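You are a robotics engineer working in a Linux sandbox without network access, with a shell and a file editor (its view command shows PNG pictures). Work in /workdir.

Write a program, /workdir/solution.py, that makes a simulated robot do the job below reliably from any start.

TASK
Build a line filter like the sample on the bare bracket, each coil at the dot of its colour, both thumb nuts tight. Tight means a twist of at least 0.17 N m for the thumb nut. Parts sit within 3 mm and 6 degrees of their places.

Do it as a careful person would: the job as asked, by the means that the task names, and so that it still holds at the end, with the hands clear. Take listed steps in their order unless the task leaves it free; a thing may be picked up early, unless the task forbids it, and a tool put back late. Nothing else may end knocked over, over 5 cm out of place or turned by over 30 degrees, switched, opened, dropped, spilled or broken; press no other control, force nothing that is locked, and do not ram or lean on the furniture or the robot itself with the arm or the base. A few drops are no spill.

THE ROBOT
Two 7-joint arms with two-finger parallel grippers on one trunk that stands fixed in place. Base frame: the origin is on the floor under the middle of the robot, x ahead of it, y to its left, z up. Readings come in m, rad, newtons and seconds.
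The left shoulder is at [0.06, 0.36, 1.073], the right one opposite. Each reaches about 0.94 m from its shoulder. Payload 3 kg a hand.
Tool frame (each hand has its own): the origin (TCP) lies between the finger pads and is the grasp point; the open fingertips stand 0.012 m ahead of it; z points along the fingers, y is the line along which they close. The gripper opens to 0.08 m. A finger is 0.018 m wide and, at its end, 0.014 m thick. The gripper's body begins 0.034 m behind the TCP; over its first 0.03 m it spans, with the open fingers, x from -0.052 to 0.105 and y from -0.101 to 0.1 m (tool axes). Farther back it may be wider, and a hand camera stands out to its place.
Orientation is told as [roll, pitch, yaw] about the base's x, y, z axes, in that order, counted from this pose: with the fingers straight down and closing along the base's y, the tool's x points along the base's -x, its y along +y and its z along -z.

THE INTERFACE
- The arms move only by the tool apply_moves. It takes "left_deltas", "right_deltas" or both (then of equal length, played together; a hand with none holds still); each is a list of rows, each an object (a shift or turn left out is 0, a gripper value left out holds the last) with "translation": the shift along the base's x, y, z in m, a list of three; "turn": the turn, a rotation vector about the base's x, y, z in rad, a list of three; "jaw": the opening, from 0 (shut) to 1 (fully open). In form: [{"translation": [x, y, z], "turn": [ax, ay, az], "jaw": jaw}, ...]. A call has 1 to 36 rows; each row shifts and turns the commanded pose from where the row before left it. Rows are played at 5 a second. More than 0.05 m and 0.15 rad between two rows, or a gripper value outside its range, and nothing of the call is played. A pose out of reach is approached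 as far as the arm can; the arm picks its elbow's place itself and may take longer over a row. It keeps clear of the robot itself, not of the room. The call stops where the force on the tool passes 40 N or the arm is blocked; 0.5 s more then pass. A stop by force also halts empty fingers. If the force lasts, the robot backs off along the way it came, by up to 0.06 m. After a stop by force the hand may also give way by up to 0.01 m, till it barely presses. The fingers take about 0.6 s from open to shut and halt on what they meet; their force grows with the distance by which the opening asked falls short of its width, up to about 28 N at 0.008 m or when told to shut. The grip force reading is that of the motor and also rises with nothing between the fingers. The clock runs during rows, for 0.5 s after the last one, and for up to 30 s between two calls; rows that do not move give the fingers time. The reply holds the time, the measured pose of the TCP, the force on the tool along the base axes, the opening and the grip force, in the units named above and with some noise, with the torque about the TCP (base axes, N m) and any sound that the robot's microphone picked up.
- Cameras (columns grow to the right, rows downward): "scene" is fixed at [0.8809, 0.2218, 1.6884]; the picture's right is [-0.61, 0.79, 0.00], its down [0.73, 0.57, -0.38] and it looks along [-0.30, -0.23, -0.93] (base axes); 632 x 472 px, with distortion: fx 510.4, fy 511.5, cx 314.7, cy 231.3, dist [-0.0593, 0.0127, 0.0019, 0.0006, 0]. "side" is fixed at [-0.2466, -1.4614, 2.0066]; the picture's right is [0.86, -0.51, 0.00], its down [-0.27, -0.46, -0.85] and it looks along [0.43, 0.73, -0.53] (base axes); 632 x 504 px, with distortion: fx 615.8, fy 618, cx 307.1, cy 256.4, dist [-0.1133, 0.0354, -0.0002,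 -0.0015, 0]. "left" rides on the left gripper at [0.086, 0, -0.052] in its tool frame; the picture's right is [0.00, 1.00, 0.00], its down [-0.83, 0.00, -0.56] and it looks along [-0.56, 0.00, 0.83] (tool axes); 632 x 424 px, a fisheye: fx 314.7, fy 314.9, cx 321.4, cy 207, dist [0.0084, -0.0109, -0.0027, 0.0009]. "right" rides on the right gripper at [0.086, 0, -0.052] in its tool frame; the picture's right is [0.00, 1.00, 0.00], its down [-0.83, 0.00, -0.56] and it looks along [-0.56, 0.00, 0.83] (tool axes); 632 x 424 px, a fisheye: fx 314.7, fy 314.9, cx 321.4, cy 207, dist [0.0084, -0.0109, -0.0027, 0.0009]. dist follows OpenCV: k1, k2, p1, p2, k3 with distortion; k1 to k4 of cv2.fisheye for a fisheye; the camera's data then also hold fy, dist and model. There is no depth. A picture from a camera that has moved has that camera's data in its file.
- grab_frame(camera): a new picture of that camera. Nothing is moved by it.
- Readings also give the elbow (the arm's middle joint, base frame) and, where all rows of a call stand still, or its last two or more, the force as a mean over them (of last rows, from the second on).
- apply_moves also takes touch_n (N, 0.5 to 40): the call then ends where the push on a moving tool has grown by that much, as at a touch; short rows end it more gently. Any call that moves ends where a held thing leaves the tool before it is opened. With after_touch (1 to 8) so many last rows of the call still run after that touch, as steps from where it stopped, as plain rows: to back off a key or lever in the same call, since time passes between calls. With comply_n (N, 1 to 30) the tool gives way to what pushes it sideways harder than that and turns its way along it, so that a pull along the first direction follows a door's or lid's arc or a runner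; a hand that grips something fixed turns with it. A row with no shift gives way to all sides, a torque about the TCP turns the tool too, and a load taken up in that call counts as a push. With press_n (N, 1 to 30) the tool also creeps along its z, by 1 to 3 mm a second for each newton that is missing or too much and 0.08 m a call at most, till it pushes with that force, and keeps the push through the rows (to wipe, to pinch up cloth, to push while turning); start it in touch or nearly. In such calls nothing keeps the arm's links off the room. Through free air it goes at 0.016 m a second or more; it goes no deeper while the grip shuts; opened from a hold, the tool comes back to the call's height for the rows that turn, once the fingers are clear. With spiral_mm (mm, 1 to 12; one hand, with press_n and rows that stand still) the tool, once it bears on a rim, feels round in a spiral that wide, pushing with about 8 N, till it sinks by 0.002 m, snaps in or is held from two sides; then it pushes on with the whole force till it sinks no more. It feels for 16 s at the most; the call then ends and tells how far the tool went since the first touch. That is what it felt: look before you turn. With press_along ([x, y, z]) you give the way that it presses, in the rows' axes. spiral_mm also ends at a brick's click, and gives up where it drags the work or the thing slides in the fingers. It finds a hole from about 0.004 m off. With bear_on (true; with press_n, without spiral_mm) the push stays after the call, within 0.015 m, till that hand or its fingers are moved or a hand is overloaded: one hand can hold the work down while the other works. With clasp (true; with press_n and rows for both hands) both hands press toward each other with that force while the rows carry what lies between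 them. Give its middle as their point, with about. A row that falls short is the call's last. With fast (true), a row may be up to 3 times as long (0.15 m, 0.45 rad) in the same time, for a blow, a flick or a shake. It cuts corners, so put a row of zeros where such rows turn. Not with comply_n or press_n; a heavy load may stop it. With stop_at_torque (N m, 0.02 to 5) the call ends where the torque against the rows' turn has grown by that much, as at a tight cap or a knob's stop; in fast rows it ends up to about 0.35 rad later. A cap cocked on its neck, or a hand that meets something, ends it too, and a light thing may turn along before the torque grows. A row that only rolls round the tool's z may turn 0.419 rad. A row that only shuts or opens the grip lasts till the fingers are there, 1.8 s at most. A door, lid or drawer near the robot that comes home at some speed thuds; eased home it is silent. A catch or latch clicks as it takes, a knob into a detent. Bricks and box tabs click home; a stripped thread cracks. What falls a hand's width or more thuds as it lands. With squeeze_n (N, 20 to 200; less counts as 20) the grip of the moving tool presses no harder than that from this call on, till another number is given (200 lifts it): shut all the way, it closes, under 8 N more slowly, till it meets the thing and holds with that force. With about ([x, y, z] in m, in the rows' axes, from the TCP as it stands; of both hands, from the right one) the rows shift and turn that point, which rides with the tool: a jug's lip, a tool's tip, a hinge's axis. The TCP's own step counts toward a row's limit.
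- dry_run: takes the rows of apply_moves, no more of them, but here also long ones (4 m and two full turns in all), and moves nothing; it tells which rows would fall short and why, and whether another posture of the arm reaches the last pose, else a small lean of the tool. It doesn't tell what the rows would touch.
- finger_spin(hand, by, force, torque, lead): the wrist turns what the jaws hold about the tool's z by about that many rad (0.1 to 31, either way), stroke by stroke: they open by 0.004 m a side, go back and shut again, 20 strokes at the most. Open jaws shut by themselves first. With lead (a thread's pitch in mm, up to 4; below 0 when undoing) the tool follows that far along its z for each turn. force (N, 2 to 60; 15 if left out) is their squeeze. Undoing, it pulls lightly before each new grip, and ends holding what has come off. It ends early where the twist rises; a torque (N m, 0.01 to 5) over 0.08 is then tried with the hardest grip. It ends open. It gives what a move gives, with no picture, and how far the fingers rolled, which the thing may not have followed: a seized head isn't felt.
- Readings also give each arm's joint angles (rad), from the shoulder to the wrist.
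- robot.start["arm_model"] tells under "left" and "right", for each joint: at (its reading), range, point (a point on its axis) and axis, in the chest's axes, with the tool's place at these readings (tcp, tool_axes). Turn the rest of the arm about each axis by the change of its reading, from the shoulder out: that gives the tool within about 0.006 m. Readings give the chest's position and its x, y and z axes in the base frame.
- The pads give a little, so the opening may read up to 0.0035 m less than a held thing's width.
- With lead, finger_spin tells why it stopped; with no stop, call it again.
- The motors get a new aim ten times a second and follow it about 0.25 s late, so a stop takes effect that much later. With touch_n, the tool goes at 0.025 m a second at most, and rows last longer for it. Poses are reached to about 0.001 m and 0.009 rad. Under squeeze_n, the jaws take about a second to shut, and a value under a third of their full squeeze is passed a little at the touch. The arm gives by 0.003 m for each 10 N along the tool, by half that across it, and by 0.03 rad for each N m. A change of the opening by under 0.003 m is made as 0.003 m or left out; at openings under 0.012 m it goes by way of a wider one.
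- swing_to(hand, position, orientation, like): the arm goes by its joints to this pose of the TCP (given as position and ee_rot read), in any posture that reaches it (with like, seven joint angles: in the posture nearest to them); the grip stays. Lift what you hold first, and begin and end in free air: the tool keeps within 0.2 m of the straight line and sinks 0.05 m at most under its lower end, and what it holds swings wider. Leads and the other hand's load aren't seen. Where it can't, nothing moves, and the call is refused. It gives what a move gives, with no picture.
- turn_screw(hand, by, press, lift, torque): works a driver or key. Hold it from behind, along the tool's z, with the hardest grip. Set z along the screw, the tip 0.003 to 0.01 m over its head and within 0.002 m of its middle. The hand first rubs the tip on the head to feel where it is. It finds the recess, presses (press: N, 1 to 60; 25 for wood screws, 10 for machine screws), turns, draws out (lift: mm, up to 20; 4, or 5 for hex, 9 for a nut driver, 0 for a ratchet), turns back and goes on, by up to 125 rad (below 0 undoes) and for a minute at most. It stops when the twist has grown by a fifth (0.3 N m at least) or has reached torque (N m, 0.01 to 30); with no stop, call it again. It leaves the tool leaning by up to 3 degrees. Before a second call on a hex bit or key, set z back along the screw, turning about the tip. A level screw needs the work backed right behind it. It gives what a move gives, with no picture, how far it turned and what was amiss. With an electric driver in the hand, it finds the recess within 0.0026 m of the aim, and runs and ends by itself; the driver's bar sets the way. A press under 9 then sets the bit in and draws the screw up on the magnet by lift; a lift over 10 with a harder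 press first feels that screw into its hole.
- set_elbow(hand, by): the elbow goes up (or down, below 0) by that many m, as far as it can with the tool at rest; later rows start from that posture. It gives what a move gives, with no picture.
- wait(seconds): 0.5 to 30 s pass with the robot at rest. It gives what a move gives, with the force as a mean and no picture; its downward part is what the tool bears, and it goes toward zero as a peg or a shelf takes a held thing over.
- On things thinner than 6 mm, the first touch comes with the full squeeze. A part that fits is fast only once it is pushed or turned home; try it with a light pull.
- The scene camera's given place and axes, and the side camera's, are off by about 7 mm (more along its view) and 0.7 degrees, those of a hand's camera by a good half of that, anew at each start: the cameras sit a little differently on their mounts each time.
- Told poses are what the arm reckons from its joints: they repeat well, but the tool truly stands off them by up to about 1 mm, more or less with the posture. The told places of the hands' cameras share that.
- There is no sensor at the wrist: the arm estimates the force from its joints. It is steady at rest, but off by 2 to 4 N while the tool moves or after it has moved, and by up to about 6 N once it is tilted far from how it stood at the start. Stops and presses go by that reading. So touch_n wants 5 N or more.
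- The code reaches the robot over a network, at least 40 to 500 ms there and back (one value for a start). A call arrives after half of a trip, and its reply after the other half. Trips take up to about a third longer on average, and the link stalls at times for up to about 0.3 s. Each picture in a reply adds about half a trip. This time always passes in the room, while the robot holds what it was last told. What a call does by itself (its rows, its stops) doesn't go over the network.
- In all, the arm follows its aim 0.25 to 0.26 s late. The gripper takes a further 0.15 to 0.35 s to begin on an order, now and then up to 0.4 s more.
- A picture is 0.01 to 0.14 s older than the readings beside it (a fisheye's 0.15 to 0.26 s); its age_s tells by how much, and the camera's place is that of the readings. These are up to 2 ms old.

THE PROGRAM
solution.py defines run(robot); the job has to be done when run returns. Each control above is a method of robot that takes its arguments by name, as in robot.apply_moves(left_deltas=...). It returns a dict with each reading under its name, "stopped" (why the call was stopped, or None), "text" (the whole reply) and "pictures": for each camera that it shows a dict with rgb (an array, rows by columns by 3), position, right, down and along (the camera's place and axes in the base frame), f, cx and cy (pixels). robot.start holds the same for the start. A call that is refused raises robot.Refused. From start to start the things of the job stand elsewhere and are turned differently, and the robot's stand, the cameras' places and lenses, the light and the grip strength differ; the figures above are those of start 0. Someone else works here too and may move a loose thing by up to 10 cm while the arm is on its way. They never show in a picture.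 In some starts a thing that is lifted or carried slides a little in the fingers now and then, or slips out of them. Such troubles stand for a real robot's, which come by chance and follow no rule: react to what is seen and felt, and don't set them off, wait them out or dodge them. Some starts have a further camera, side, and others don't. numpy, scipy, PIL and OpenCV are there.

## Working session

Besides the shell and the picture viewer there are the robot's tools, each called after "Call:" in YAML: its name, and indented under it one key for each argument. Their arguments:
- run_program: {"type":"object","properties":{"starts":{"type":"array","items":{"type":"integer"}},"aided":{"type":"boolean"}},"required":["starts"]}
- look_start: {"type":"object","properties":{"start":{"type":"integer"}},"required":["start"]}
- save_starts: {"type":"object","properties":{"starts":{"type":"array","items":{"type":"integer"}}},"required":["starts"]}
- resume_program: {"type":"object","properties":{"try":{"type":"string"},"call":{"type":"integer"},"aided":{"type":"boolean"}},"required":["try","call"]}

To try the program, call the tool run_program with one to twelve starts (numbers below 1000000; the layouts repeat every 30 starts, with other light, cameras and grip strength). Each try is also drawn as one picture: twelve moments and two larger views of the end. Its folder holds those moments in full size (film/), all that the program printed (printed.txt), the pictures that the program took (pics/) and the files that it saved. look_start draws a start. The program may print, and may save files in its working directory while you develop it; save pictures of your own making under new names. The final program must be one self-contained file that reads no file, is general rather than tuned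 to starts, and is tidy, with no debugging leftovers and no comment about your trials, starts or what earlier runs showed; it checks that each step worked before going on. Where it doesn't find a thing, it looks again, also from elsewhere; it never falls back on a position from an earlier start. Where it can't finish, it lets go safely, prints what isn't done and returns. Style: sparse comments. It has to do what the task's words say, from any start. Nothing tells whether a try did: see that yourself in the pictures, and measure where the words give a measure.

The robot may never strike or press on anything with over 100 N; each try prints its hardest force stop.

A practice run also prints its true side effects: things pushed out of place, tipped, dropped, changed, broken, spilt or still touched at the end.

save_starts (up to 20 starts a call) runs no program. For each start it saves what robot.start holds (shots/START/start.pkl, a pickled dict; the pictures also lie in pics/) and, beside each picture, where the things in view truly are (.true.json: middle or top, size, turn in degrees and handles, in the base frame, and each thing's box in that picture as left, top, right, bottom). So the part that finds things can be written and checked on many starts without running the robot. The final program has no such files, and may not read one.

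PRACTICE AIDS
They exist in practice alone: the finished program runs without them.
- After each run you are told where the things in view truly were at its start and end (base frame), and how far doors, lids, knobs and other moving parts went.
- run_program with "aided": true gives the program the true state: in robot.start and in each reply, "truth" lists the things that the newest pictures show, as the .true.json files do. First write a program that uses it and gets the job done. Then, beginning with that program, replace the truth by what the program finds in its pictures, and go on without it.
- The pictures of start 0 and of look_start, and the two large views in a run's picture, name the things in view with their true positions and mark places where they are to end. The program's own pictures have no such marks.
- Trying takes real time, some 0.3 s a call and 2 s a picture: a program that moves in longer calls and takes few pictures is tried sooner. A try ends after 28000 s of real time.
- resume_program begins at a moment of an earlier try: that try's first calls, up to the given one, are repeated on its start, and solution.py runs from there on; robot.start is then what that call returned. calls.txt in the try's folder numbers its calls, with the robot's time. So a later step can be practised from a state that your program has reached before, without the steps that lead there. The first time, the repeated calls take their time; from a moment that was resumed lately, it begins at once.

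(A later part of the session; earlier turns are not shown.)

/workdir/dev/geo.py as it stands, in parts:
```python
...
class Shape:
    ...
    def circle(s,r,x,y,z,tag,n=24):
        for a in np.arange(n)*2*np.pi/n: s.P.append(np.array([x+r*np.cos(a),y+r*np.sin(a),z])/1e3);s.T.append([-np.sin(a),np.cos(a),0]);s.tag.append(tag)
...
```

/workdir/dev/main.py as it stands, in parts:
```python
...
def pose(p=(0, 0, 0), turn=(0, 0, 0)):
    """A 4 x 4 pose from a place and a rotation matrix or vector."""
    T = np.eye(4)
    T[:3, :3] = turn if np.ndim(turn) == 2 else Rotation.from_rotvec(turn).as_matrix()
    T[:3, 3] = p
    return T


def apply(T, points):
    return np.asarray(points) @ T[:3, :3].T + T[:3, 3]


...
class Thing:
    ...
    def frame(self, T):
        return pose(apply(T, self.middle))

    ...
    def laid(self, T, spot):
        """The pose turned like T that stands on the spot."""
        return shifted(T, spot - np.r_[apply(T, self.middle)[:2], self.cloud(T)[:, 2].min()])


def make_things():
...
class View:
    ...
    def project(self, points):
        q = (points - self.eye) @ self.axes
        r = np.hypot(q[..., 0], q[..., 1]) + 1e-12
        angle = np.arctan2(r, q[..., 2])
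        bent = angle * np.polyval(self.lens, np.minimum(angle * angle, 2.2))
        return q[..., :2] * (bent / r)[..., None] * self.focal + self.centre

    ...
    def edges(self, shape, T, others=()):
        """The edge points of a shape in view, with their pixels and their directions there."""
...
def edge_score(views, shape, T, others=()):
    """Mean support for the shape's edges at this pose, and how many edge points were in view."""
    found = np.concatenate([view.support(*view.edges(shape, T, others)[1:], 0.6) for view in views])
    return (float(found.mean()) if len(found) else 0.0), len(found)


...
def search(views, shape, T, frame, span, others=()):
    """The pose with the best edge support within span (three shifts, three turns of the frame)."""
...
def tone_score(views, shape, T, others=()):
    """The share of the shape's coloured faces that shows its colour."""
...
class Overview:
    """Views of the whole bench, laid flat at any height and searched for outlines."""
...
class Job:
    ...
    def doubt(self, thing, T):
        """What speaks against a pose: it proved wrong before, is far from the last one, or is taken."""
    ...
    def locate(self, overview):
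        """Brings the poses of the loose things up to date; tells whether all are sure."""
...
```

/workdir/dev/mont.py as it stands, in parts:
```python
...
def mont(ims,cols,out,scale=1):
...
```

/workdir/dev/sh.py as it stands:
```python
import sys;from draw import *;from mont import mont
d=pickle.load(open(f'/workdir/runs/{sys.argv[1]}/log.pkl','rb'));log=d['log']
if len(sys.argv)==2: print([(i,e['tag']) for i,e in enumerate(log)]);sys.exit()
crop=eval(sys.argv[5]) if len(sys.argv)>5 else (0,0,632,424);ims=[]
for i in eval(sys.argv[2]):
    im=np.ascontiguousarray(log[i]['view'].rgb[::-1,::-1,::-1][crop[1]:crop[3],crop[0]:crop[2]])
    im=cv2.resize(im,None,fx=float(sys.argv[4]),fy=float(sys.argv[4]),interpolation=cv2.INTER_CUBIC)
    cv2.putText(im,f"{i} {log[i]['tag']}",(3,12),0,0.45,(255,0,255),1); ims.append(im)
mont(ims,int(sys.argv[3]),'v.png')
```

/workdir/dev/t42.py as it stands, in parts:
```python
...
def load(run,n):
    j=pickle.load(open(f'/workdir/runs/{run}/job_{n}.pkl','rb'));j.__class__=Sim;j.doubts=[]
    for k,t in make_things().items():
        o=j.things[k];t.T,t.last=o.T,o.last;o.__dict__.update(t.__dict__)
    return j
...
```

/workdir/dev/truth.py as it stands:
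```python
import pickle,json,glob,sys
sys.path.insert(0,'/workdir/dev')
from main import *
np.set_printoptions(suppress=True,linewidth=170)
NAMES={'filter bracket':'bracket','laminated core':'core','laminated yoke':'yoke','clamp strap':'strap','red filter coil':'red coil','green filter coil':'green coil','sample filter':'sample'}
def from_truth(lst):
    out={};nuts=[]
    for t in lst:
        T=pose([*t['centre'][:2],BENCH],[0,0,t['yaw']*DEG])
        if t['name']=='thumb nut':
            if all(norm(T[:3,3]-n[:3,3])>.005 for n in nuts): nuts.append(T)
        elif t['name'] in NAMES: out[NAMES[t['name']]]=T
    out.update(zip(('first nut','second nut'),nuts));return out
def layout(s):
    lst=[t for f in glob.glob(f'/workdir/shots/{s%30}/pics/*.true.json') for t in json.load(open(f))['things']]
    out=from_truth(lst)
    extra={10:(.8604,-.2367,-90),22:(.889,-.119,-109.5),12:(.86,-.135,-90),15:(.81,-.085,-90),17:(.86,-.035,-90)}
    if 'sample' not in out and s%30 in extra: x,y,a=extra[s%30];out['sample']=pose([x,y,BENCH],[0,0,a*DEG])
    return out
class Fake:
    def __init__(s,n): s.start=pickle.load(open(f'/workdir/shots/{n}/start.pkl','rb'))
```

Call:
run_program:
  starts: [220,6014,6018,6009,6007,6024]
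  aided: true

```text
start 220: the program ran to its end; ended at 785 s after 299 calls; force stops 0; side effects: none; picture: runs/032_start220/film.png
truly, at the start (base frame, m): filter bracket middle [0.773, 0.008, 0.81], turned -83.0 degrees; laminated core middle [0.676, 0.201, 0.788], turned 84.0 degrees; laminated yoke middle [0.799, -0.119, 0.767], turned 142.0 degrees; clamp strap middle [0.755, 0.215, 0.764], turned -98.0 degrees; red filter coil middle [0.712, -0.118, 0.78], turned -71.0 degrees; green filter coil middle [0.835, 0.199, 0.78], turned -148.0 degrees; thumb nut middle [0.692, -0.209, 0.766], turned 20.0 degrees; thumb nut middle [0.879, -0.1, 0.766], turned -63.0 degrees; sample filter middle [0.86, -0.235, 0.827], turned -90.0 degrees
truly, at the end (base frame, m): filter bracket middle [0.773, 0.008, 0.81], turned -83.0 degrees; laminated core middle [0.772, 0.008, 0.804], turned 97.0 degrees; laminated yoke middle [0.772, 0.008, 0.839], turned -82.0 degrees; clamp strap middle [0.772, 0.009, 0.845], turned -83.0 degrees; red filter coil middle [0.769, 0.032, 0.81], turned -83.0 degrees; green filter coil middle [0.775, -0.015, 0.81], turned 97.0 degrees; thumb nut middle [0.779, -0.042, 0.856], turned 31.0 degrees; thumb nut middle [0.766, 0.059, 0.856], turned 110.0 degrees
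The filter is built and both nuts are tight.

start 6014: the program ran to its end; ended at 1510 s after 665 calls; force stops 0; side effects: none; picture: runs/032_start6014/film.png
truly, at the start (base frame, m): filter bracket middle [0.651, 0.212, 0.81], turned -100.0 degrees; laminated core middle [0.562, 0.288, 0.788], turned -94.0 degrees; laminated yoke middle [0.778, 0.088, 0.767], turned 50.0 degrees; clamp strap middle [0.766, 0.299, 0.764], turned -102.0 degrees; red filter coil middle [0.644, 0.057, 0.78], turned 13.0 degrees; green filter coil middle [0.745, 0.411, 0.78], turned 165.0 degrees; thumb nut middle [0.586, -0.037, 0.766], turned 153.0 degrees; thumb nut middle [0.602, -0.087, 0.766], turned -151.0 degrees; sample filter middle [0.745, -0.042, 0.827], turned -79.0 degrees; mobile phone middle [0.912, -0.206, 0.765], turned -71.0 degrees; flat screwdriver middle [0.933, -0.02, 0.772], turned 5.0 degrees; choke core middle [0.856, 0.303, 0.778], turned -125.0 degrees; copper coil middle [0.852, 0.29, 0.778], turned -125.0 degrees; copper coil middle [0.866, 0.311, 0.778], turned -125.0 degrees
truly, at the end (base frame, m): filter bracket middle [0.65, 0.212, 0.81], turned -100.0 degrees; laminated core middle [0.65, 0.212, 0.804], turned -99.0 degrees; laminated yoke middle [0.65, 0.212, 0.839], turned 81.0 degrees; clamp strap middle [0.65, 0.212, 0.845], turned -99.0 degrees; red filter coil middle [0.654, 0.236, 0.81], turned 81.0 degrees; green filter coil middle [0.646, 0.188, 0.81], turned -99.0 degrees; thumb nut middle [0.642, 0.162, 0.86], turned 92.0 degrees; thumb nut middle [0.659, 0.263, 0.86], turned -147.0 degrees
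Trouble: INJECTED 1
Trouble: the green coil does not lie where and how it was taken to
Trouble: the green coil slipped out of the fingers
Trouble: INJECTED 2
Trouble: INJECTED 3
Trouble: it is not clear how the first nut sits in the fingers
Trouble: INJECTED 4
Trouble: INJECTED 5
Trouble: INJECTED 6
The filter is built and both nuts are tight.

start 6018: the program ran to its end; ended at 2473 s after 987 calls; force stops 0; side effects: none; picture: runs/032_start6018/film.png
truly, at the start (base frame, m): filter bracket middle [0.614, 0.089, 0.81], turned -82.0 degrees; laminated core middle [0.642, 0.237, 0.788], turned -11.0 degrees; laminated yoke middle [0.759, -0.062, 0.767], turned -68.0 degrees; clamp strap middle [0.742, 0.035, 0.764], turned 142.0 degrees; red filter coil middle [0.619, -0.092, 0.78], turned 120.0 degrees; green filter coil middle [0.754, 0.139, 0.78], turned -1.0 degrees; thumb nut middle [0.641, -0.179, 0.766], turned 37.0 degrees; thumb nut middle [0.567, -0.211, 0.766], turned -59.0 degrees; sample filter middle [0.747, -0.21, 0.827], turned -94.0 degrees; copper coil middle [0.852, 0.14, 0.778], turned -125.0 degrees; choke core middle [0.856, 0.153, 0.778], turned -125.0 degrees
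truly, at the end (base frame, m): filter bracket middle [0.613, 0.089, 0.81], turned -82.0 degrees; laminated core middle [0.613, 0.089, 0.804], turned 97.0 degrees; laminated yoke middle [0.613, 0.09, 0.839], turned -82.0 degrees; clamp strap middle [0.662, 0.054, 0.771], turned 98.0 degrees; red filter coil middle [0.611, 0.113, 0.81], turned 97.0 degrees; green filter coil middle [0.617, 0.065, 0.81], turned 97.0 degrees; thumb nut middle [0.641, -0.179, 0.766], turned 37.0 degrees; thumb nut middle [0.567, -0.211, 0.766], turned -59.0 degrees
Trouble: INJECTED 1
Trouble: INJECTED 2
Trouble: INJECTED 3
Trouble: the green coil slipped out of the fingers
Trouble: INJECTED 4
Trouble: the yoke touched down too early
Trouble: the yoke does not lie where and how it was taken to
Trouble: INJECTED 5
Trouble: no hand can get at the strap
Trouble: no hand can get at the strap
Trouble: no hand can get at the strap
Trouble: no hand can get at the strap
Trouble: no hand can get at the strap
Trouble: no hand can get at the strap
Not mounted: strap, first nut, second nut

start 6009: the program ran to its end; ended at 1798 s after 824 calls; force stops 0; side effects: none; picture: runs/032_start6009/film.png
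truly, at the start (base frame, m): filter bracket middle [0.625, 0.043, 0.81], turned 79.0 degrees; laminated core middle [0.691, 0.172, 0.788], turned -23.0 degrees; laminated yoke middle [0.756, -0.091, 0.767], turned 16.0 degrees; clamp strap middle [0.741, 0.005, 0.764], turned -65.0 degrees; red filter coil middle [0.628, -0.099, 0.78], turned -180.0 degrees; green filter coil middle [0.584, 0.201, 0.78], turned 39.0 degrees; thumb nut middle [0.671, -0.152, 0.766], turned -81.0 degrees; thumb nut middle [0.611, -0.178, 0.766], turned -102.0 degrees; choke core middle [0.856, 0.103, 0.778], turned -125.0 degrees; copper coil middle [0.852, 0.09, 0.778], turned -125.0 degrees; copper coil middle [0.866, 0.111, 0.778], turned -125.0 degrees; sample filter middle [0.759, -0.253, 0.827], turned -89.0 degrees; copper coil middle [0.865, 0.021, 0.778], turned -70.0 degrees; steel yoke middle [0.881, 0.085, 0.778], turned -125.0 degrees; choke core middle [0.865, 0.008, 0.778], turned -70.0 degrees; copper coil middle [0.873, -0.002, 0.778], turned -70.0 degrees
truly, at the end (base frame, m): filter bracket middle [0.618, 0.048, 0.81], turned 73.0 degrees; laminated core middle [0.618, 0.048, 0.804], turned 73.0 degrees; laminated yoke middle [0.621, 0.053, 0.839], turned 73.0 degrees; clamp strap middle [0.619, 0.047, 0.845], turned -107.0 degrees; red filter coil middle [0.611, 0.024, 0.81], turned 73.0 degrees; green filter coil middle [0.625, 0.07, 0.81], turned -107.0 degrees; thumb nut middle [0.604, -0.001, 0.86], turned 138.0 degrees; thumb nut middle [0.633, 0.096, 0.86], turned -159.0 degrees
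Trouble: INJECTED 1
Trouble: INJECTED 2
Trouble: INJECTED 3
Trouble: the first nut touched down too early
Trouble: INJECTED 4
Trouble: INJECTED 5
Trouble: the second nut does not lie where and how it was taken to
Trouble: something is in the way of the right hand
Trouble: the second nut does not lie where and how it was taken to
Trouble: the second nut does not lie where and how it was taken to
Trouble: INJECTED 6
Trouble: the second nut slipped out of the fingers
The filter is built and both nuts are tight.

start 6007: the program ran to its end; ended at 848 s after 316 calls; force stops 0; side effects: wj red coil on the floor; picture: runs/032_start6007/film.png
truly, at the start (base frame, m): filter bracket middle [0.679, 0.054, 0.81], turned -97.0 degrees; laminated core middle [0.745, 0.179, 0.788], turned 24.0 degrees; laminated yoke middle [0.69, -0.22, 0.767], turned 18.0 degrees; clamp strap middle [0.807, 0.054, 0.764], turned 84.0 degrees; red filter coil middle [0.712, -0.096, 0.78], turned -78.0 degrees; green filter coil middle [0.639, 0.294, 0.78], turned -92.0 degrees; thumb nut middle [0.635, -0.163, 0.766], turned -54.0 degrees; thumb nut middle [0.653, -0.076, 0.766], turned 27.0 degrees; sample filter middle [0.81, -0.185, 0.827], turned -90.0 degrees; choke core middle [0.906, 0.153, 0.778], turned -125.0 degrees; copper coil middle [0.902, 0.14, 0.778], turned -125.0 degrees
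truly, at the end (base frame, m): filter bracket middle [0.679, 0.054, 0.81], turned -97.0 degrees; laminated core middle [0.68, 0.054, 0.804], turned 83.0 degrees; laminated yoke middle [0.69, -0.22, 0.767], turned 18.0 degrees; clamp strap middle [0.807, 0.054, 0.764], turned 84.0 degrees; red filter coil middle [0.623, 0.973, 0.016], turned 118.0 degrees; green filter coil middle [0.639, 0.294, 0.78], turned -92.0 degrees; thumb nut middle [0.635, -0.163, 0.766], turned -54.0 degrees; thumb nut middle [0.653, -0.076, 0.766], turned 27.0 degrees
Trouble: INJECTED 1
Trouble: the red coil does not lie where and how it was taken to
Trouble: the red coil does not lie where and how it was taken to
Trouble: the red coil does not lie where and how it was taken to
Trouble: the red coil does not lie where and how it was taken to
Trouble: the red coil does not lie where and how it was taken to
Trouble: the red coil does not lie where and how it was taken to
Not mounted: red coil, green coil, yoke, strap, first nut, second nut

start 6024: the program ran to its end; ended at 2969 s after 1003 calls; force stops 0; side effects: none; picture: runs/032_start6024/film.png
truly, at the start (base frame, m): filter bracket middle [0.653, 0.09, 0.81], turned -84.0 degrees; laminated core middle [0.77, 0.105, 0.788], turned -93.0 degrees; laminated yoke middle [0.787, 0.01, 0.767], turned -41.0 degrees; clamp strap middle [0.67, 0.31, 0.764], turned 9.0 degrees; red filter coil middle [0.732, -0.089, 0.78], turned -10.0 degrees; green filter coil middle [0.822, 0.091, 0.78], turned 103.0 degrees; thumb nut middle [0.686, -0.176, 0.766], turned -173.0 degrees; thumb nut middle [0.72, -0.236, 0.766], turned 133.0 degrees; choke core middle [0.906, 0.153, 0.778], turned -125.0 degrees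; copper coil middle [0.902, 0.14, 0.778], turned -125.0 degrees; copper coil middle [0.916, 0.161, 0.778], turned -125.0 degrees; sample filter middle [0.81, -0.185, 0.827], turned -90.0 degrees; steel yoke middle [0.931, 0.135, 0.778], turned -125.0 degrees; copper coil middle [0.915, 0.071, 0.778], turned -70.0 degrees; choke core middle [0.915, 0.058, 0.778], turned -70.0 degrees; copper coil middle [0.923, 0.048, 0.778], turned -70.0 degrees
truly, at the end (base frame, m): filter bracket middle [0.653, 0.09, 0.81], turned -84.0 degrees; laminated core middle [0.653, 0.09, 0.804], turned -84.0 degrees; laminated yoke middle [0.653, 0.089, 0.839], turned -83.0 degrees; clamp strap middle [0.653, 0.091, 0.845], turned -83.0 degrees; red filter coil middle [0.65, 0.114, 0.81], turned 96.0 degrees; green filter coil middle [0.656, 0.066, 0.81], turned 96.0 degrees; thumb nut middle [0.687, -0.014, 0.771], turned -109.0 degrees; thumb nut middle [0.72, -0.236, 0.766], turned 133.0 degrees
Trouble: INJECTED 1
Trouble: the core slipped out of the fingers
Trouble: INJECTED 2
Trouble: INJECTED 3
Trouble: the strap does not lie where and how it was taken to
Trouble: INJECTED 4
Trouble: INJECTED 5
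Trouble: the first nut does not lie where and how it was taken to
Trouble: the first nut does not lie where and how it was taken to
Trouble: the first nut is not to be found
Trouble: the first nut is not to be found
Trouble: the first nut is not to be found
Trouble: the first nut is not to be found
Trouble: the first nut is not to be found
Trouble: the first nut is not to be found
Not mounted: first nut, second nut
```

```bash
cd /workdir/dev; python su.py 032
```

```text
== 032_start220
[216] second nut r c7.2 at-0,0,16, w24 L25 T8 o42 DOWN(L25 tip0 up1)
== 032_start6007
[48] red coil r c0.0
[59] INJECT drop red coil [0.646 0.111 0.912] [59]!!INJECTED 1 {F coil:[922 302 780]up[0  1 0]} T:red coil [0.623 0.973 0.016] 118.0 90 [0.0 0.032] {F coil:[925 301 779]up[0  1 0]}
[142] red coil l c3.0 at-12,0,20, w40 L20 T0 o52 #36F [145]!!the red coil does not lie where and how it was taken to {T coil:[896 276 775]up[-1  0  0]}
[175] red coil l c9.1 at-1,0,4, w40 L30 T16 o63 #45F [179]!!the red coil does not lie where and how it was taken to {T coil:[925 271 775]up[ 1 0 0]}
[210] red coil l c3.3 at1,-16,20, w40 L30 T0 o52 #54F [213]!!the red coil does not lie where and how it was taken to {T coil:[885 270 775]up[-1  0  0]}
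[243] red coil l c7.7 at-12,-0,4, w40 L30 T12 o60 #63F [246]!!the red coil does not lie where and how it was taken to {T coil:[890 269 780]up[0 1 0]}
[276] red coil l c7.8 at-0,15,4, w32 L30 T12 o52 #72F [279]!!the red coil does not lie where and how it was taken to {T coil:[921 261 776]up[-1  0  0]}
[309] red coil l c3.3 at-0,16,20, w40 L30 T0 o52 #81F [312]!!the red coil does not lie where and how it was taken to
== 032_start6009
[26] core l c0.8
[35] INJECT drop core [0.688 0.086 0.881] [35]!!INJECTED 1
[65] core l c0.0 DOWN(L0 tip0 up1)
[100] red coil r c0.0 DOWN(L0 tip0 up1)
[116] red coil l c0.0
[126] INJECT drop red coil [ 0.573 -0.093  0.852] [126]!!INJECTED 2
[204] yoke r c2.0 at18,0,14, w22 L0 T0 o34 IN
[259] first nut r c0.4
[269] INJECT drop first nut [ 0.636 -0.015  0.883] [269]!!INJECTED 3 T:nut [0.64 -0.035 0.78] 54.0 0 [0.774 0.787]
[300] first nut l c3.0 at0,-0,15, w24 L15 T0 o36 DOWN(L15 tip0 up1) z9.7 [313]!!the first nut touched down too early DOWN(L15 tip0 up1) z8.8
[350] first nut r c0.4
[361] INJECT drop first nut [ 0.691 -0.045  0.82 ] [361]!!INJECTED 4
[421] second nut r c0.4
[432] INJECT drop second nut [0.65  0.046 0.891] [432]!!INJECTED 5 T:nut [0.64 -0.01 0.782] -91.0 174 [0.774 0.79]
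[465] second nut r c7.5 at0,0,14, w24 L35 T4 o80 DOWN(L35 tip0 up1)
[484] second nut r c0.4 [489]!!the second nut does not lie where and how it was taken to {T nut:[707 -45 773]up[ 0 0 -1]} T:yoke [0.623 0.052 0.839] 74.0 0 [0.832 0.846] T:strap [0.619 0.047 0.847] -107.0 16 [0.838 0.855] T:nut [0.707 -0.045 0.766] -69.0 180 [0.76 0.773]
[522] second nut r c2.6 at0,-0,-2, w24 L20 T0 o36 DOWN(L50 tip20 up0) [535]!!something is in the way of the right hand DOWN(L0 tip0 up-1) T:yoke [0.621 0.053 0.839] 73.0 0 [0.832 0.846] T:nut [0.734 -0.016 0.766] -32.0 180 [0.76 0.773]
[574] second nut r c0.4 [578]!!the second nut does not lie where and how it was taken to
[611] second nut r c0.4 [615]!!the second nut does not lie where and how it was taken to {T nut:[734 -16 773]up[0 0 -1]}
[648] second nut r c4.9 at-0,-0,-3, w24 L40 T0 o36 DOWN(L30 tip20 up0)
[663] second nut l c3.3 at1,4,15, w24 L30 T0 o36 DOWN(L50 tip10 up1)
[678] second nut l c0.4
[688] INJECT drop second nut [0.606 0.136 0.886] [688]!!INJECTED 6 {T nut:[637 155 773]up[0  0 -1]} T:nut [0.637 0.155 0.766] -99.0 180 [0.76 0.773]
[718] second nut l c3.2 at-0,0,-3, w24 L25 T0 o36 DOWN(L50 tip15 up0)
[731] second nut r c1.9 at1,-2,14, w24 L10 T0 o36 DOWN(L50 tip30 up1)
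[748] second nut l c0.4 [760]!!the second nut slipped out of the fingers
[794] second nut l c1.8 at0,0,14, w24 L0 T0 o36 IN
== 032_start6014
[51] red coil l c1.8 at-12,0,36, w40 L0 T0 o52 IN
[76] green coil l c0.0
[85] INJECT drop green coil [0.702 0.24  0.886] [85]!!INJECTED 1 {T coil:[714 340 776]up[-1 0 0]} T:green coil [0.731 0.351 0.776] -57.0 90 [0.76 0.792]
[115] green coil l c2.3 at-12,0,4, w40 L20 T0 o52 #23F [118]!!the green coil does not lie where and how it was taken to {F coil:[716 437 776]up[-1 0  0]} T:green coil [0.7 0.426 0.776] -63.0 90 [0.76 0.792] {T coil:[716 437 776]up[-1 0  0]}
[175] green coil l c3.2 at-12,-0,36, w40 L30 T0 o52 DOWN(L60 tip0 up1)
[188] green coil l c0.0 [197]!!the green coil slipped out of the fingers
[275] strap l c0.3
[285] INJECT drop strap [0.735 0.252 0.836] [285]!!INJECTED 2 {F } T:yoke [0.651 0.212 0.839] 81.0 0 [0.832 0.846]
[341] strap l c0.3 #74load[-0.1,0.3,-0.0,-4.2,-0.2,0.3,0.69] IN
[365] first nut l c0.4
[374] INJECT drop first nut [0.656 0.213 0.884] [374]!!INJECTED 3 T:green coil [0.646 0.188 0.81] -99.0 179 [0.79 0.83] T:nut [0.65 0.167 0.86] 100.0 54 [0.843 0.876]
[431] first nut l c0.4 [442]!!it is not clear how the first nut sits in the fingers DOWN(L0 tip0 up1)
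[444] INJECT drop first nut [0.692 0.196 0.876] [444]!!INJECTED 4 T:nut [0.651 0.206 0.856] 130.0 0 [0.849 0.862]
[525] second nut l c0.4
[534] INJECT drop second nut [0.67  0.112 0.873] [534]!!INJECTED 5
[564] second nut l c0.4
[574] INJECT drop second nut [0.644 0.101 0.854] [574]!!INJECTED 6
== 032_start6018
[26] core l c1.1
[35] INJECT drop core [0.663 0.086 0.907] [35]!!INJECTED 1 {T core:[712 197 771]up[0  1  0]} T:core [0.73 0.175 0.771] -141.0 90 [0.76 0.782]
[65] core l c2.7 at0,8,44, w62 L20 T0 o74 DOWN(L50 tip20 up1)
[103] red coil r c0.0
[113] INJECT drop red coil [ 0.626 -0.027  0.849] [113]!!INJECTED 2
[165] green coil l c0.0
[176] INJECT drop green coil [0.678 0.058 0.89 ] [176]!!INJECTED 3 {T coil:[686 109 776]up[-1 0  0]} T:green coil [0.678 0.127 0.776] 60.0 90 [0.76 0.792]
[206] green coil l c1.7 at-12,0,20, w40 L20 T0 o52 DOWN(L55 tip15 up0)
[221] green coil l c3.2 at0,-15,4, w32 L30 T0 o44 DOWN(L60 tip0 up1) [230]!!the green coil slipped out of the fingers {T coil:[730 158 780]up[ 0  1 0]} T:green coil [0.749 0.152 0.78] 73.0 90 [0.76 0.8]
[261] green coil l c3.2 at-0,15,4, w32 L30 T0 o44 DOWN(L60 tip0 up1)
[298] yoke r c0.4
[309] INJECT drop yoke [0.686 0.063 0.857] [309]!!INJECTED 4 {T yoke:[710 -9 771]up[0  1 0]} T:yoke [0.714 -0.003 0.771] -31.0 90 [0.76 0.782] T:green coil [0.618 0.065 0.81] 98.0 178 [0.789 0.83]
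[339] yoke r c0.4 DOWN(L0 tip0 up0)
[353] yoke r c2.3 at0,10,12, w62 L25 T0 o74 DOWN(L50 tip15 up1) z29.5 [364]!!the yoke touched down too early DOWN(L0 tip0 up0) {T yoke:[691 -45 771]up[0  1  0]} T:yoke [0.684 -0.045 0.771] -96.0 90 [0.76 0.782] T:green coil [0.617 0.065 0.81] 97.0 178 [0.789 0.83]
[398] yoke r c1.5 DOWN(L50 tip25 up1)
[411] yoke r c0.0 #76F [415]!!the yoke does not lie where and how it was taken to
[467] strap l c0.3
[476] INJECT drop strap [0.656 0.066 0.881] [476]!!INJECTED 5 {F strap:[564 70 774]up[ 0 -1 0]} T:strap [0.662 0.054 0.771] 98.0 31 [0.76 0.783] {F strap:[567 69 774]up[0 -1 0]} {F strap:[585 71 769]up[ 0 0 -1]}
[560] DRAG strap none
[560] DRAG strap none [560]!!no hand can get at the strap {F } {F strap:[839 -409 785]up[ 02 09 04]}
[645] DRAG strap none
[645] DRAG strap none [645]!!no hand can get at the strap {F strap:[899 -307 783]up[0  07 07]} {F strap:[840 -423 785]up[ 01 09 04]}
[729] DRAG strap none
[729] DRAG strap none [729]!!no hand can get at the strap {F strap:[890 -310 783]up[0  07 07]} {F strap:[833 -434 771]up[01 08  06]}
[814] DRAG strap none
[814] DRAG strap none [814]!!no hand can get at the strap {F strap:[830 -359 789]up[ 03 08 06]} {F strap:[833 -471 786]up[0  08 06]}
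[898] DRAG strap none
[898] DRAG strap none [898]!!no hand can get at the strap {F strap:[898 -306 784]up[01 07 07]} {F strap:[836 -449 767]up[0   08  06]}
[984] DRAG strap none
[984] DRAG strap none [984]!!no hand can get at the strap
== 032_start6024
[26] core l c1.2
[35] INJECT drop core [0.694 0.09  0.861] [35]!!INJECTED 1
[65] core l c1.2 [75]!!the core slipped out of the fingers
[152] green coil l c1.7 at12,0,36, w40 L0 T2 o53
[162] INJECT drop green coil [0.697 0.056 0.906] [162]!!INJECTED 2
[192] green coil l c0.0 DOWN(L0 tip0 up1)
[229] yoke l c1.6 at18,0,14, w22 L0 T0 o34 IN
[255] strap l c0.3
[264] INJECT drop strap [0.683 0.208 0.845] [264]!!INJECTED 3 T:yoke [0.653 0.089 0.839] -83.0 0 [0.832 0.846]
[295] strap l c0.3 #57F [298]!!the strap does not lie where and how it was taken to
[351] first nut r c0.4
[361] INJECT drop first nut [0.708 0.053 0.884] [361]!!INJECTED 4
[392] first nut r c0.8
[401] INJECT drop first nut [ 0.695 -0.01   0.857] [401]!!INJECTED 5 {F nut:[787 -121 786]up[0  1 0]} T:nut [0.687 -0.014 0.771] -109.0 90 [0.755 0.787]
[457] first nut r c0.4 #95F [460]!!the first nut does not lie where and how it was taken to
[491] first nut r c0.4 #104F [494]!!the first nut does not lie where and how it was taken to {F } {F nut:None} [577]!!the first nut is not to be found [660]!!the first nut is not to be found [745]!!the first nut is not to be found [830]!!the first nut is not to be found [915]!!the first nut is not to be found [1000]!!the first n
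```

```bash
cd /workdir/dev; export OMP_NUM_THREADS=1; cat t42.py cases.py t35.py | head -80; ls cases; ls ../runs/032_start6024/job_* ../runs/032_start6018/job_* | tr '\n' ' '; grep -n "#9[0-9]\|#7[0-9]\|INJECT\|LOCATE" ../runs/032_start6024/trace.txt | cut -c1-200 | sed -n 14,30p; python sh.py 032_start6024 'range(79,87)' 4 0.6
```

```text
"""relocate + plan on checkpoints of stuck states"""
from t36 import *
def load(run,n):
    j=pickle.load(open(f'/workdir/runs/{run}/job_{n}.pkl','rb'));j.__class__=Sim;j.doubts=[]
    for k,t in make_things().items():
        o=j.things[k];t.T,t.last=o.T,o.last;o.__dict__.update(t.__dict__)
    return j
if __name__=='__main__':
  for a in sys.argv[1:]:
    run,n=a.split('@');run='031_start'+run if '_' not in run else run;j=load(run,n);t=time.time()
    L=[e for e in pickle.load(open(f'/workdir/runs/{run}/log.pkl','rb'))['log'] if e['n']<=int(n)][-8:]
    th=next(j.things[k] for k in ORDER if j.things[k] not in j.built);th.T=None
    j.locate(Overview([[e['view'] for e in L[:4]],[e['view'] for e in L[4:]]]))
    tr=[(t['centre'],t['tilt']) for e in L for t in e['truth'] if th.T is not None and norm(apply(th.T,th.middle)-t['centre'])<.012][:1]
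    print(a,th.name,None if th.T is None else (apply(th.T,th.middle).round(4),round(np.arccos(min(1,th.T[2,2]))/DEG)),tr,end=' ')
    try:
        for _ in range(4):
            if th not in j.built: j.advance(th)
    except Trouble as e: j.log+=f' !!{e}'
    print(j.log,f'{time.time()-t:.0f}s',flush=True)
"""collect odd-pose cases: (tag, groups, W, name, truth)"""
from truth import *
import re,os
def collect(run):
    log=pickle.load(open(f'/workdir/runs/{run}/log.pkl','rb'))['log'];out=[];seen=set();i=0
    while i+8<=len(log):
        if not all(e['tag']=='survey ' for e in log[i:i+8]): i+=1;continue
        E=log[i:i+8];i+=8;W=E[0]['W'];tr={(t['name'],tuple(t['centre'])):t for e in E for t in e['truth'] or []}
        for key,t in tr.items():
            n=NAMES.get(t['name'],'nut' if t['name']=='thumb nut' else None)
            if n in(None,'bracket','sample') or key in seen or t['centre'][2]<.7: continue
            seen.add(key)
            if n=='nut':
                if any(W[m] is not None and norm(apply(W[m],[0,0,.0065])-t['centre'])<.003 and t.get('tilt',0)==0 for m in ORDER[-2:]): continue
                n='first nut' if W['first nut'] is None or W['second nut'] is not None else 'second nut'
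            if W['bracket'] is None or (W[n] is not None and W[n][2,3]>.77 and norm(W[n][:2,3]-W['bracket'][:2,3])<.06 and t.get('tilt',0)%180<3): continue
            if t.get('tilt',0)%180>2 or t['foot_top_z'][0]>.762 or (t.get('tilt',0)==180 and n not in('yoke','red coil','green coil')):
                for e in E: e['view'].fields={}
                out.append((f'{run}_{i}',[[e['view'] for e in E[:4]],[e['view'] for e in E[4:]]],W,n,t))
    return out
if __name__=='__main__':
    os.makedirs('cases',exist_ok=True)
    for d in sys.argv[1:]:
        for f in sorted(glob.glob(f'/workdir/runs/{d}*/log.pkl')):
            for c in collect(f.split('/')[-2]):
                t=c[4];odd=t.get('tilt',0)%90>2 and t.get('tilt',0)%90<88 or t['foot_top_z'][0]>.762
                name=f"{'odd' if odd else 'flat'}_{c[0].replace('start','')}_{c[3].replace(' ','')}"
                pickle.dump(c,open(f'cases/{name}.pkl','wb'));print(name,t['centre'],t.get('tilt'),t['foot_top_z'])
"""locate on the collected cases"""
from truth import *;import time
class J(Job):
    def __init__(s):
        s.things=make_things();s.bracket=s.things['bracket'];s.core=s.things['core'];s.built=[];s.doubts=[];s.red_side=1
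files=sorted(glob.glob('cases/'+sys.argv[1]+'*.pkl'));rng=np.random.default_rng(0)
old=Overview.confirm;REC=[]
def conf(o,th,T,oth,tilted=False):
    r=old(o,th,T,oth,tilted);REC.append((th.name,tilted,*r));return r
Overview.confirm=conf
for f in files[int(sys.argv[2])::2]:
    tag,groups,W,name,t=pickle.load(open(f,'rb'));j=J();REC.clear()
    for n,T in W.items(): j.things[n].T=T
    j.built=[x for x in j.things.values() if x.grips and x.T is not None and x.T[2,3]>.77 and norm(x.T[:2,3]-j.bracket.T[:2,3])<.06 and x.name!=name]
    th=j.things[name];th.T=None;th.last=np.array(t['centre'])+[*rng.uniform(-.05,.05,2),.05]
    t0=time.time();ok=j.locate(Overview(groups))
    d=lambda T:norm(apply(T,th.middle)-t['centre'])*1e3
    mine=[r for r in REC if r[0]==name];s=''
    for tl in(False,True):
        g=[r[2] for r in mine if r[1]==tl and d(r[3])<4 and abs(abs(r[3][2,2])-abs(np.cos(t.get('tilt',0)*DEG)))<.2];b=[r[2] for r in mine if r[1]==tl and d(r[3])>=8]
        s+=f' {"tilt" if tl else "flat"} {max(g+[0]):.2f}/x{max(b+[0]):.2f}'
    print(f[6:-4],t.get('tilt'),ok,s,'->',None if th.T is None else f'{d(th.T):.0f}mm {np.arccos(np.clip(th.T[2,2],-1,1))/DEG:.0f}deg',[n for n,x in j.things.items() if x.T is None],f'{time.time()-t0:.0f}s',flush=True)
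flat_024_12_42_firstnut.pkl
flat_024_7_36_yoke.pkl
flat_026_3016_19_redcoil.pkl
flat_026_3016_19_strap.pkl
flat_026_3018_26_core.pkl
flat_026_3018_44_core.pkl
flat_026_3019_26_core.pkl
flat_026_3019_35_core.pkl
flat_026_3020_19_core.pkl
flat_026_3020_19_redcoil.pkl
flat_026_3020_19_yoke.pkl
flat_026_3020_68_redcoil.pkl
flat_026_3020_77_redcoil.pkl
flat_026_3021_18_core.pkl
flat_026_3021_18_redcoil.pkl
flat_026_3021_27_core.pkl
flat_026_3023_27_core.pkl
flat_026_3023_27_redcoil.pkl
flat_026_3023_73_firstnut.pkl
flat_026_4044_17_core.pkl
flat_026_4044_42_greencoil.pkl
flat_026_4045_21_redcoil.pkl
flat_026_4045_34_redcoil.pkl
flat_031_6001_23_greencoil.pkl
flat_031_6001_39_strap.pkl
flat_031_6003_17_core.pkl
flat_031_6003_52_firstnut.pkl
flat_031_6005_32_greencoil.pkl
flat_031_6007_20_redcoil.pkl
flat_031_6009_26_core.pkl
flat_031_6014_23_greencoil.pkl
flat_031_6018_17_core.pkl
flat_031_6018_30_redcoil.pkl
odd_024_12_68_firstnut.pkl
odd_026_3016_19_core.pkl
odd_026_3021_68_strap.pkl
odd_026_4045_47_greencoil.pkl
odd_026_4047_51_firstnut.pkl
odd_026_4049_32_firstnut.pkl
odd_031_6005_142_secondnut.pkl
odd_031_6005_69_firstnut.pkl
odd_031_6005_90_secondnut.pkl
odd_031_6007_78_firstnut.pkl
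odd_031_6009_62_firstnut.pkl
odd_031_6009_87_firstnut.pkl
odd_031_6009_96_firstnut.pkl
odd_031_6014_52_firstnut.pkl
odd_031_6018_43_greencoil.pkl
odd_031_6018_43_redcoil.pkl
odd_031_6018_92_strap.pkl
odd_031_6024_77_firstnut.pkl
../runs/032_start6018/job_103.pkl ../runs/032_start6018/job_143.pkl ../runs/032_start6018/job_165.pkl ../runs/032_start6018/job_206.pkl ../runs/032_start6018/job_221.pkl ../runs/032_start6018/job_26.pkl ../runs/032_start6018/job_261.pkl ../runs/032_start6018/job_274.pkl ../runs/032_start6018/job_298.pkl ../runs/032_start6018/job_339.pkl ../runs/032_start6018/job_353.pkl ../runs/032_start6018/job_398.pkl ../runs/032_start6018/job_411.pkl ../runs/032_start6018/job_445.pkl ../runs/032_start6018/job_467.pkl ../runs/032_start6018/job_506.pkl ../runs/032_start6018/job_533.pkl ../runs/032_start6018/job_560.pkl ../runs/032_start6018/job_590.pkl ../runs/032_start6018/job_618.pkl ../runs/032_start6018/job_645.pkl ../runs/032_start6018/job_65.pkl ../runs/032_start6018/job_675.pkl ../runs/032_start6018/job_702.pkl ../runs/032_start6018/job_729.pkl ../runs/032_start6018/job_759.pkl ../runs/032_start6018/job_78.pkl ../runs/032_start6018/job_787.pkl ../runs/032_start6018/job_814.pkl ../runs/032_start6018/job_844.pkl ../runs/032_start6018/job_871.pkl ../runs/032_start6018/job_898.pkl ../runs/032_start6018/job_928.pkl ../runs/032_start6018/job_956.pkl ../runs/032_start6018/job_984.pkl ../runs/032_start6024/job_1000.pkl ../runs/032_start6024/job_105.pkl ../runs/032_start6024/job_128.pkl ../runs/032_start6024/job_152.pkl ../runs/032_start6024/job_192.pkl ../runs/032_start6024/job_205.pkl ../runs/032_start6024/job_229.pkl ../runs/032_start6024/job_255.pkl ../runs/032_start6024/job_26.pkl ../runs/032_start6024/job_295.pkl ../runs/032_start6024/job_329.pkl ../runs/032_start6024/job_351.pkl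 ../runs/032_start6024/job_392.pkl ../runs/032_start6024/job_431.pkl ../runs/032_start6024/job_457.pkl ../runs/032_start6024/job_491.pkl ../runs/032_start6024/job_524.pkl ../runs/032_start6024/job_550.pkl ../runs/032_start6024/job_577.pkl ../runs/032_start6024/job_605.pkl ../runs/032_start6024/job_632.pkl ../runs/032_start6024/job_65.pkl ../runs/032_start6024/job_660.pkl ../runs/032_start6024/job_690.pkl ../runs/032_start6024/job_717.pkl ../runs/032_start6024/job_745.pkl ../runs/032_start6024/job_775.pkl ../runs/032_start6024/job_802.pkl ../runs/032_start6024/job_830.pkl ../runs/032_start6024/job_860.pkl ../runs/032_start6024/job_887.pkl ../runs/032_start6024/job_915.pkl ../runs/032_start6024/job_945.pkl ../runs/032_start6024/job_972.pkl 93:[361 886s] TROUBLE INJECTED 4
94:[392 956s] LOCATE True 8s cpu [(True, np.float64(0.76)), (True, np.float64(0.7606))] -1.0 sample:[810, -185, 761] bracket:[653, 91, 760] first nut:[700, -18, 760] second nut:[721, -235, 760]
96:[395 974s]   #78 refit first nut True [ 0.3 -0.6  0.4][-0.  0.  0.] [ 0.82 78.  ] 
99:[401 986s] INJECT drop first nut [ 0.695 -0.01   0.857]
100:[401 986s] TROUBLE INJECTED 5
101:[431 1056s] LOCATE False 41s cpu [(True, np.float64(0.76)), (True, np.float64(0.7606))] -1.0 sample:[810, -185, 761] bracket:[653, 91, 761] first nut:[787, -121, 786]up[-0.  1. -0.] second nut:[72
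103:[457 1146s] LOCATE True 64s cpu [(True, np.float64(0.76)), (True, np.float64(0.7606))] -1.0 sample:[810, -185, 761] bracket:[653, 90, 761] first nut:[803, -227, 863] second nut:[721, -235, 760]
106:[460 1182s]   #95 refit first nut False [0. 0. 0.][-0. -0. -0.] [-0.07 78.  ] inB [332.5 113.5 102. ][-0.  -0.  83.5]
108:[491 1252s] LOCATE True 36s cpu [(True, np.float64(0.76)), (True, np.float64(0.7606))] -1.0 sample:[810, -185, 761] bracket:[652, 91, 761] first nut:[804, -227, 863] second nut:[720, -235, 760]
113:[524 1358s] LOCATE False 35s cpu [(True, np.float64(0.76)), (True, np.float64(0.7606))] -1.0 sample:[810, -185, 761] bracket:[653, 91, 761] first nut:[804, -227, 863] second nut:[721, -235, 760]
115:[550 1449s] LOCATE False 55s cpu [(True, np.float64(0.76)), (True, np.float64(0.7606))] -1.0 sample:[810, -185, 761] bracket:[653, 90, 761] first nut:[803, -227, 863] second nut:[721, -235, 760]
117:[577 1539s] LOCATE False 77s cpu [(True, np.float64(0.76)), (True, np.float64(0.7606))] -1.0 sample:[810, -185, 761] bracket:[653, 90, 761] first nut:None second nut:[720, -235, 760]
120:[605 1632s] LOCATE False 33s cpu [(True, np.float64(0.76)), (True, np.float64(0.7606))] -1.0 sample:[810, -185, 761] bracket:[652, 91, 761] first nut:None second nut:[720, -235, 760]
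122:[632 1726s] LOCATE False 57s cpu [(True, np.float64(0.76)), (True, np.float64(0.7606))] -1.0 sample:[810, -185, 761] bracket:[653, 90, 761] first nut:None second nut:[720, -235, 760]
124:[660 1817s] LOCATE False 89s cpu [(True, np.float64(0.76)), (True, np.float64(0.7606))] -1.0 sample:[810, -185, 761] bracket:[653, 90, 761] first nut:None second nut:[720, -235, 760]
127:[690 1913s] LOCATE False 28s cpu [(True, np.float64(0.76)), (True, np.float64(0.7606))] -1.0 sample:[810, -185, 761] bracket:[653, 91, 761] first nut:None second nut:[721, -235, 760]
129:[717 2004s] LOCATE False 46s cpu [(True, np.float64(0.76)), (True, np.float64(0.7606))] -1.0 sample:[810, -185, 761] bracket:[653, 90, 761] first nut:None second nut:[721, -235, 760]
```

View /workdir/dev/v.png

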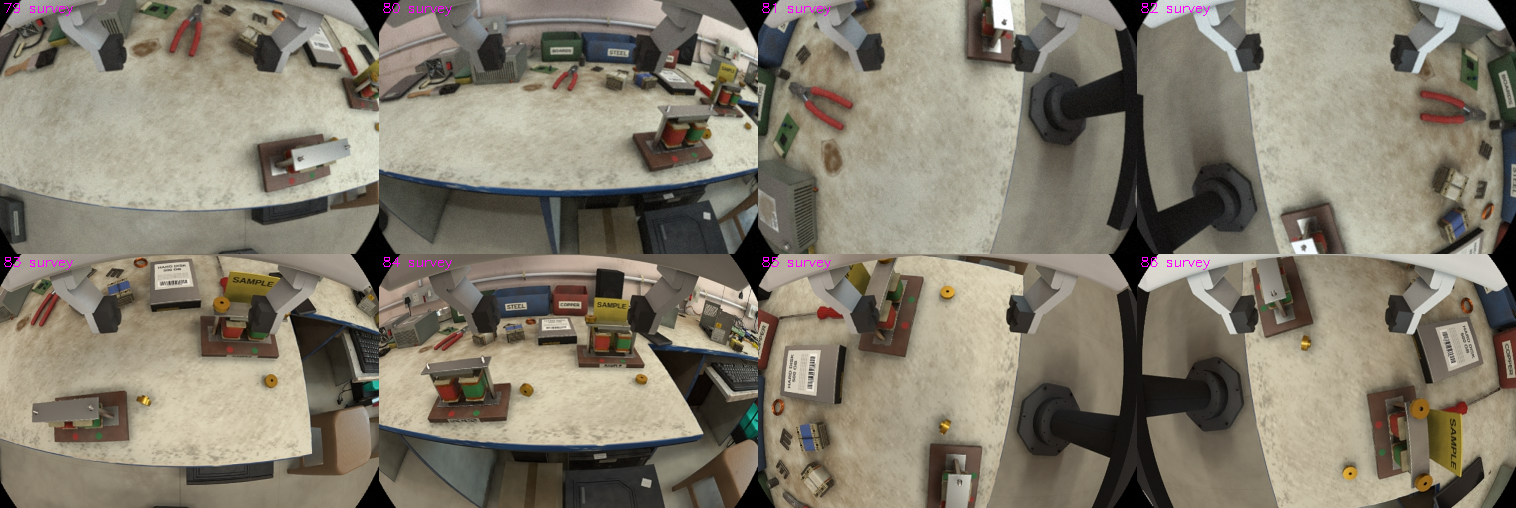

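```bash
cd /workdir/dev; export OMP_NUM_THREADS=1; timeout 500 python cases.py 032 | cut -c1-120; cat > t43.py <<'E'
from t42 import *
run,n=sys.argv[1].split('@');j=load(run,n)
log=[e for e in pickle.load(open(f'/workdir/runs/{run}/log.pkl','rb'))['log'] if e['n']<=int(n)][-8:]
th=next(j.things[k] for k in ORDER if j.things[k] not in j.built);th.T=None
if len(sys.argv)>3: th.last=np.array(eval(sys.argv[3]))
tgt=np.array(eval(sys.argv[2]))
old=Overview.confirm
def conf(o,t,T,oth,tilted=False):
    m,P=old(o,t,T,oth,tilted)
    if t is th and (m>.25 or norm(apply(P,t.middle)-tgt)<.02):
        views=min(o.groups,key=lambda g: np.mean([norm(v.eye-T[:3,3]) for v in g]))
        print(tilted,round(m,2),apply(P,t.middle).round(4),P[2,:3].round(2),round(norm(apply(P,t.middle)-tgt)*1e3),np.round(edge_score(views,t.shape,P,oth),2),round(tone_score(views,t.shape,P,oth),2),j.doubt(t,P))
    return m,P
Overview.confirm=conf
print(th.last,j.locate(Overview([[e['view'] for e in log[:4]],[e['view'] for e in log[4:]]])))
E
timeout 200 python t43.py 032_start6024@431 '[.687,-.014,.771]' '[.695,-.01,.857]'
```

```text
odd_032_6009_52_firstnut [0.64, -0.035, 0.78] 0 [0.774, 0.787]
odd_032_6009_82_secondnut [0.64, -0.01, 0.782] 174 [0.774, 0.79]
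odd_032_6009_92_strap [0.619, 0.047, 0.847] 16 [0.838, 0.855]
flat_032_6009_130_secondnut [0.637, 0.155, 0.766] 180 [0.76, 0.773]
flat_032_6014_23_greencoil [0.731, 0.351, 0.776] 90 [0.76, 0.792]
flat_032_6014_32_greencoil [0.7, 0.426, 0.776] 90 [0.76, 0.792]
odd_032_6014_85_firstnut [0.65, 0.167, 0.86] 54 [0.843, 0.876]
odd_032_6014_103_firstnut [0.651, 0.206, 0.856] 0 [0.849, 0.862]
flat_032_6018_17_core [0.73, 0.175, 0.771] 90 [0.76, 0.782]
flat_032_6018_42_greencoil [0.678, 0.127, 0.776] 90 [0.76, 0.792]
flat_032_6018_52_greencoil [0.749, 0.152, 0.78] 90 [0.76, 0.8]
flat_032_6018_65_yoke [0.714, -0.003, 0.771] 90 [0.76, 0.782]
odd_032_6018_65_greencoil [0.618, 0.065, 0.81] 178 [0.789, 0.83]
flat_032_6018_75_yoke [0.684, -0.045, 0.771] 90 [0.76, 0.782]
odd_032_6018_75_greencoil [0.617, 0.065, 0.81] 178 [0.789, 0.83]
odd_032_6018_97_strap [0.662, 0.054, 0.771] 31 [0.76, 0.783]
flat_032_6024_87_firstnut [0.687, -0.014, 0.771] 90 [0.755, 0.787]
False 0.33 [0.8788 0.3851 0.7664] [ 0. -0.  1.] 443 [  0.33 246.  ] 0.74 0.12
False 0.26 [ 0.6846 -0.0121  0.7666] [-0.  0.  1.] 5 [  0.34 313.  ] 0.45 0.0
False 0.29 [0.8838 0.3876 0.7666] [-0.  0. -1.] 447 [  0.29 312.  ] 0.87 0.12
True 0.38 [ 0.7839 -0.1149  0.7785] [ 0.01  0.99 -0.1 ] 140 [  0.38 324.  ] 0.74 0.0
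True 0.37 [ 0.6857 -0.0131  0.7716] [-0.15  0.56 -0.82] 2 [  0.37 424.  ] 0.6 0.0
True 0.34 [ 0.6869 -0.0129  0.7687] [0.47 0.05 0.88] 3 [  0.45 315.  ] 0.46 0.0
False 0.39 [ 0.7859 -0.1145  0.7862] [ 0.  1. -0.] 142 [  0.39 362.  ] 0.68 0.0
[ 0.695 -0.01   0.857] False
```

```bash
cd /workdir/dev; export OMP_NUM_THREADS=1; cat draw.py | head -30; cat > t44.py <<'E'
from t42 import *
from draw import *;from mont import mont
tag,groups,W,name,t=pickle.load(open('cases/flat_032_6024_87_firstnut.pkl','rb'))
th=make_things()[name];views=groups[1];res=[]
for yaw in range(0,360,10):
    T=th.laid(pose(turn=yaw*DEG*Z)@th.rests[2],np.r_[t['centre'][:2],BENCH])
    T=search(views,th.shape,T,th.frame(T),[3*MM,3*MM,1.5*MM,0,0,.06])
    res.append((edge_score(views,th.shape,T)[0],yaw,T))
res.sort(key=lambda r:-r[0])
for r in res[:6]: print(round(r[0],2),r[1],apply(r[2],th.middle).round(4),[round(edge_score([v],th.shape,r[2])[0],2) for v in views],round(tone_score(views,th.shape,r[2]),2))
T=res[0][2];ims=[]
for ov in (0,1):
  for v in views:
    c=v.project(apply(T,th.middle)).astype(int);im=cv2.resize(np.ascontiguousarray(v.rgb[c[1]-25:c[1]+25,c[0]-25:c[0]+25,::-1]),None,fx=6,fy=6,interpolation=cv2.INTER_CUBIC)
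    if ov:
        for p in v.edges(th.shape,T)[1]: cv2.circle(im,tuple(((p-c+25.5)*6).astype(int)),1,(255,0,255),-1)
    ims.append(im)
mont(ims,4,'v.png')
E
timeout 200 python t44.py
```

```text
from truth import *
def overlay(view,items,scale=4,pad=25,size=None,plain=False):
    """items: (shape,T[,others]); crop about the first"""
    allp=[view.edges(*it)[1] for it in items]
    c=view.project(apply(items[0][1],items[0][0].skin))
    lo=c.min(0)-pad;hi=c.max(0)+pad
    if size is not None: m=(lo+hi)/2;lo=m-size/2;hi=m+size/2
    lo=np.floor(lo);w,h=(hi-lo).astype(int)
    M=np.array([[scale,0,-lo[0]*scale+(scale-1)/2],[0,scale,-lo[1]*scale+(scale-1)/2]],float)
    im=cv2.warpAffine(np.ascontiguousarray(view.rgb[...,::-1]),M,(int(w*scale),int(h*scale)),flags=cv2.INTER_CUBIC)
    if not plain:
      for k,p in enumerate(allp):
        for q in p:
            u=(q-lo)*scale+(scale-1)/2
            cv2.circle(im,(int(u[0]*16),int(u[1]*16)),14,[(255,0,255),(255,255,0),(0,255,0),(0,0,255)][k%4],-1,cv2.LINE_AA,4)
    return np.ascontiguousarray(im[::-1,::-1])
0.48 250 [ 0.687  -0.013   0.7721] [0.5, 0.71, 0.36, 0.41] 0.77
0.44 260 [ 0.687  -0.013   0.7721] [0.41, 0.72, 0.34, 0.33] 0.75
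0.42 240 [ 0.687  -0.013   0.7706] [0.44, 0.64, 0.27, 0.36] 0.76
0.3 80 [ 0.686  -0.013   0.7706] [0.23, 0.55, 0.17, 0.21] 0.74
0.29 270 [ 0.689  -0.012   0.7706] [0.19, 0.63, 0.19, 0.23] 0.62
0.29 90 [ 0.687  -0.013   0.7706] [0.17, 0.5, 0.22, 0.23] 0.7
```

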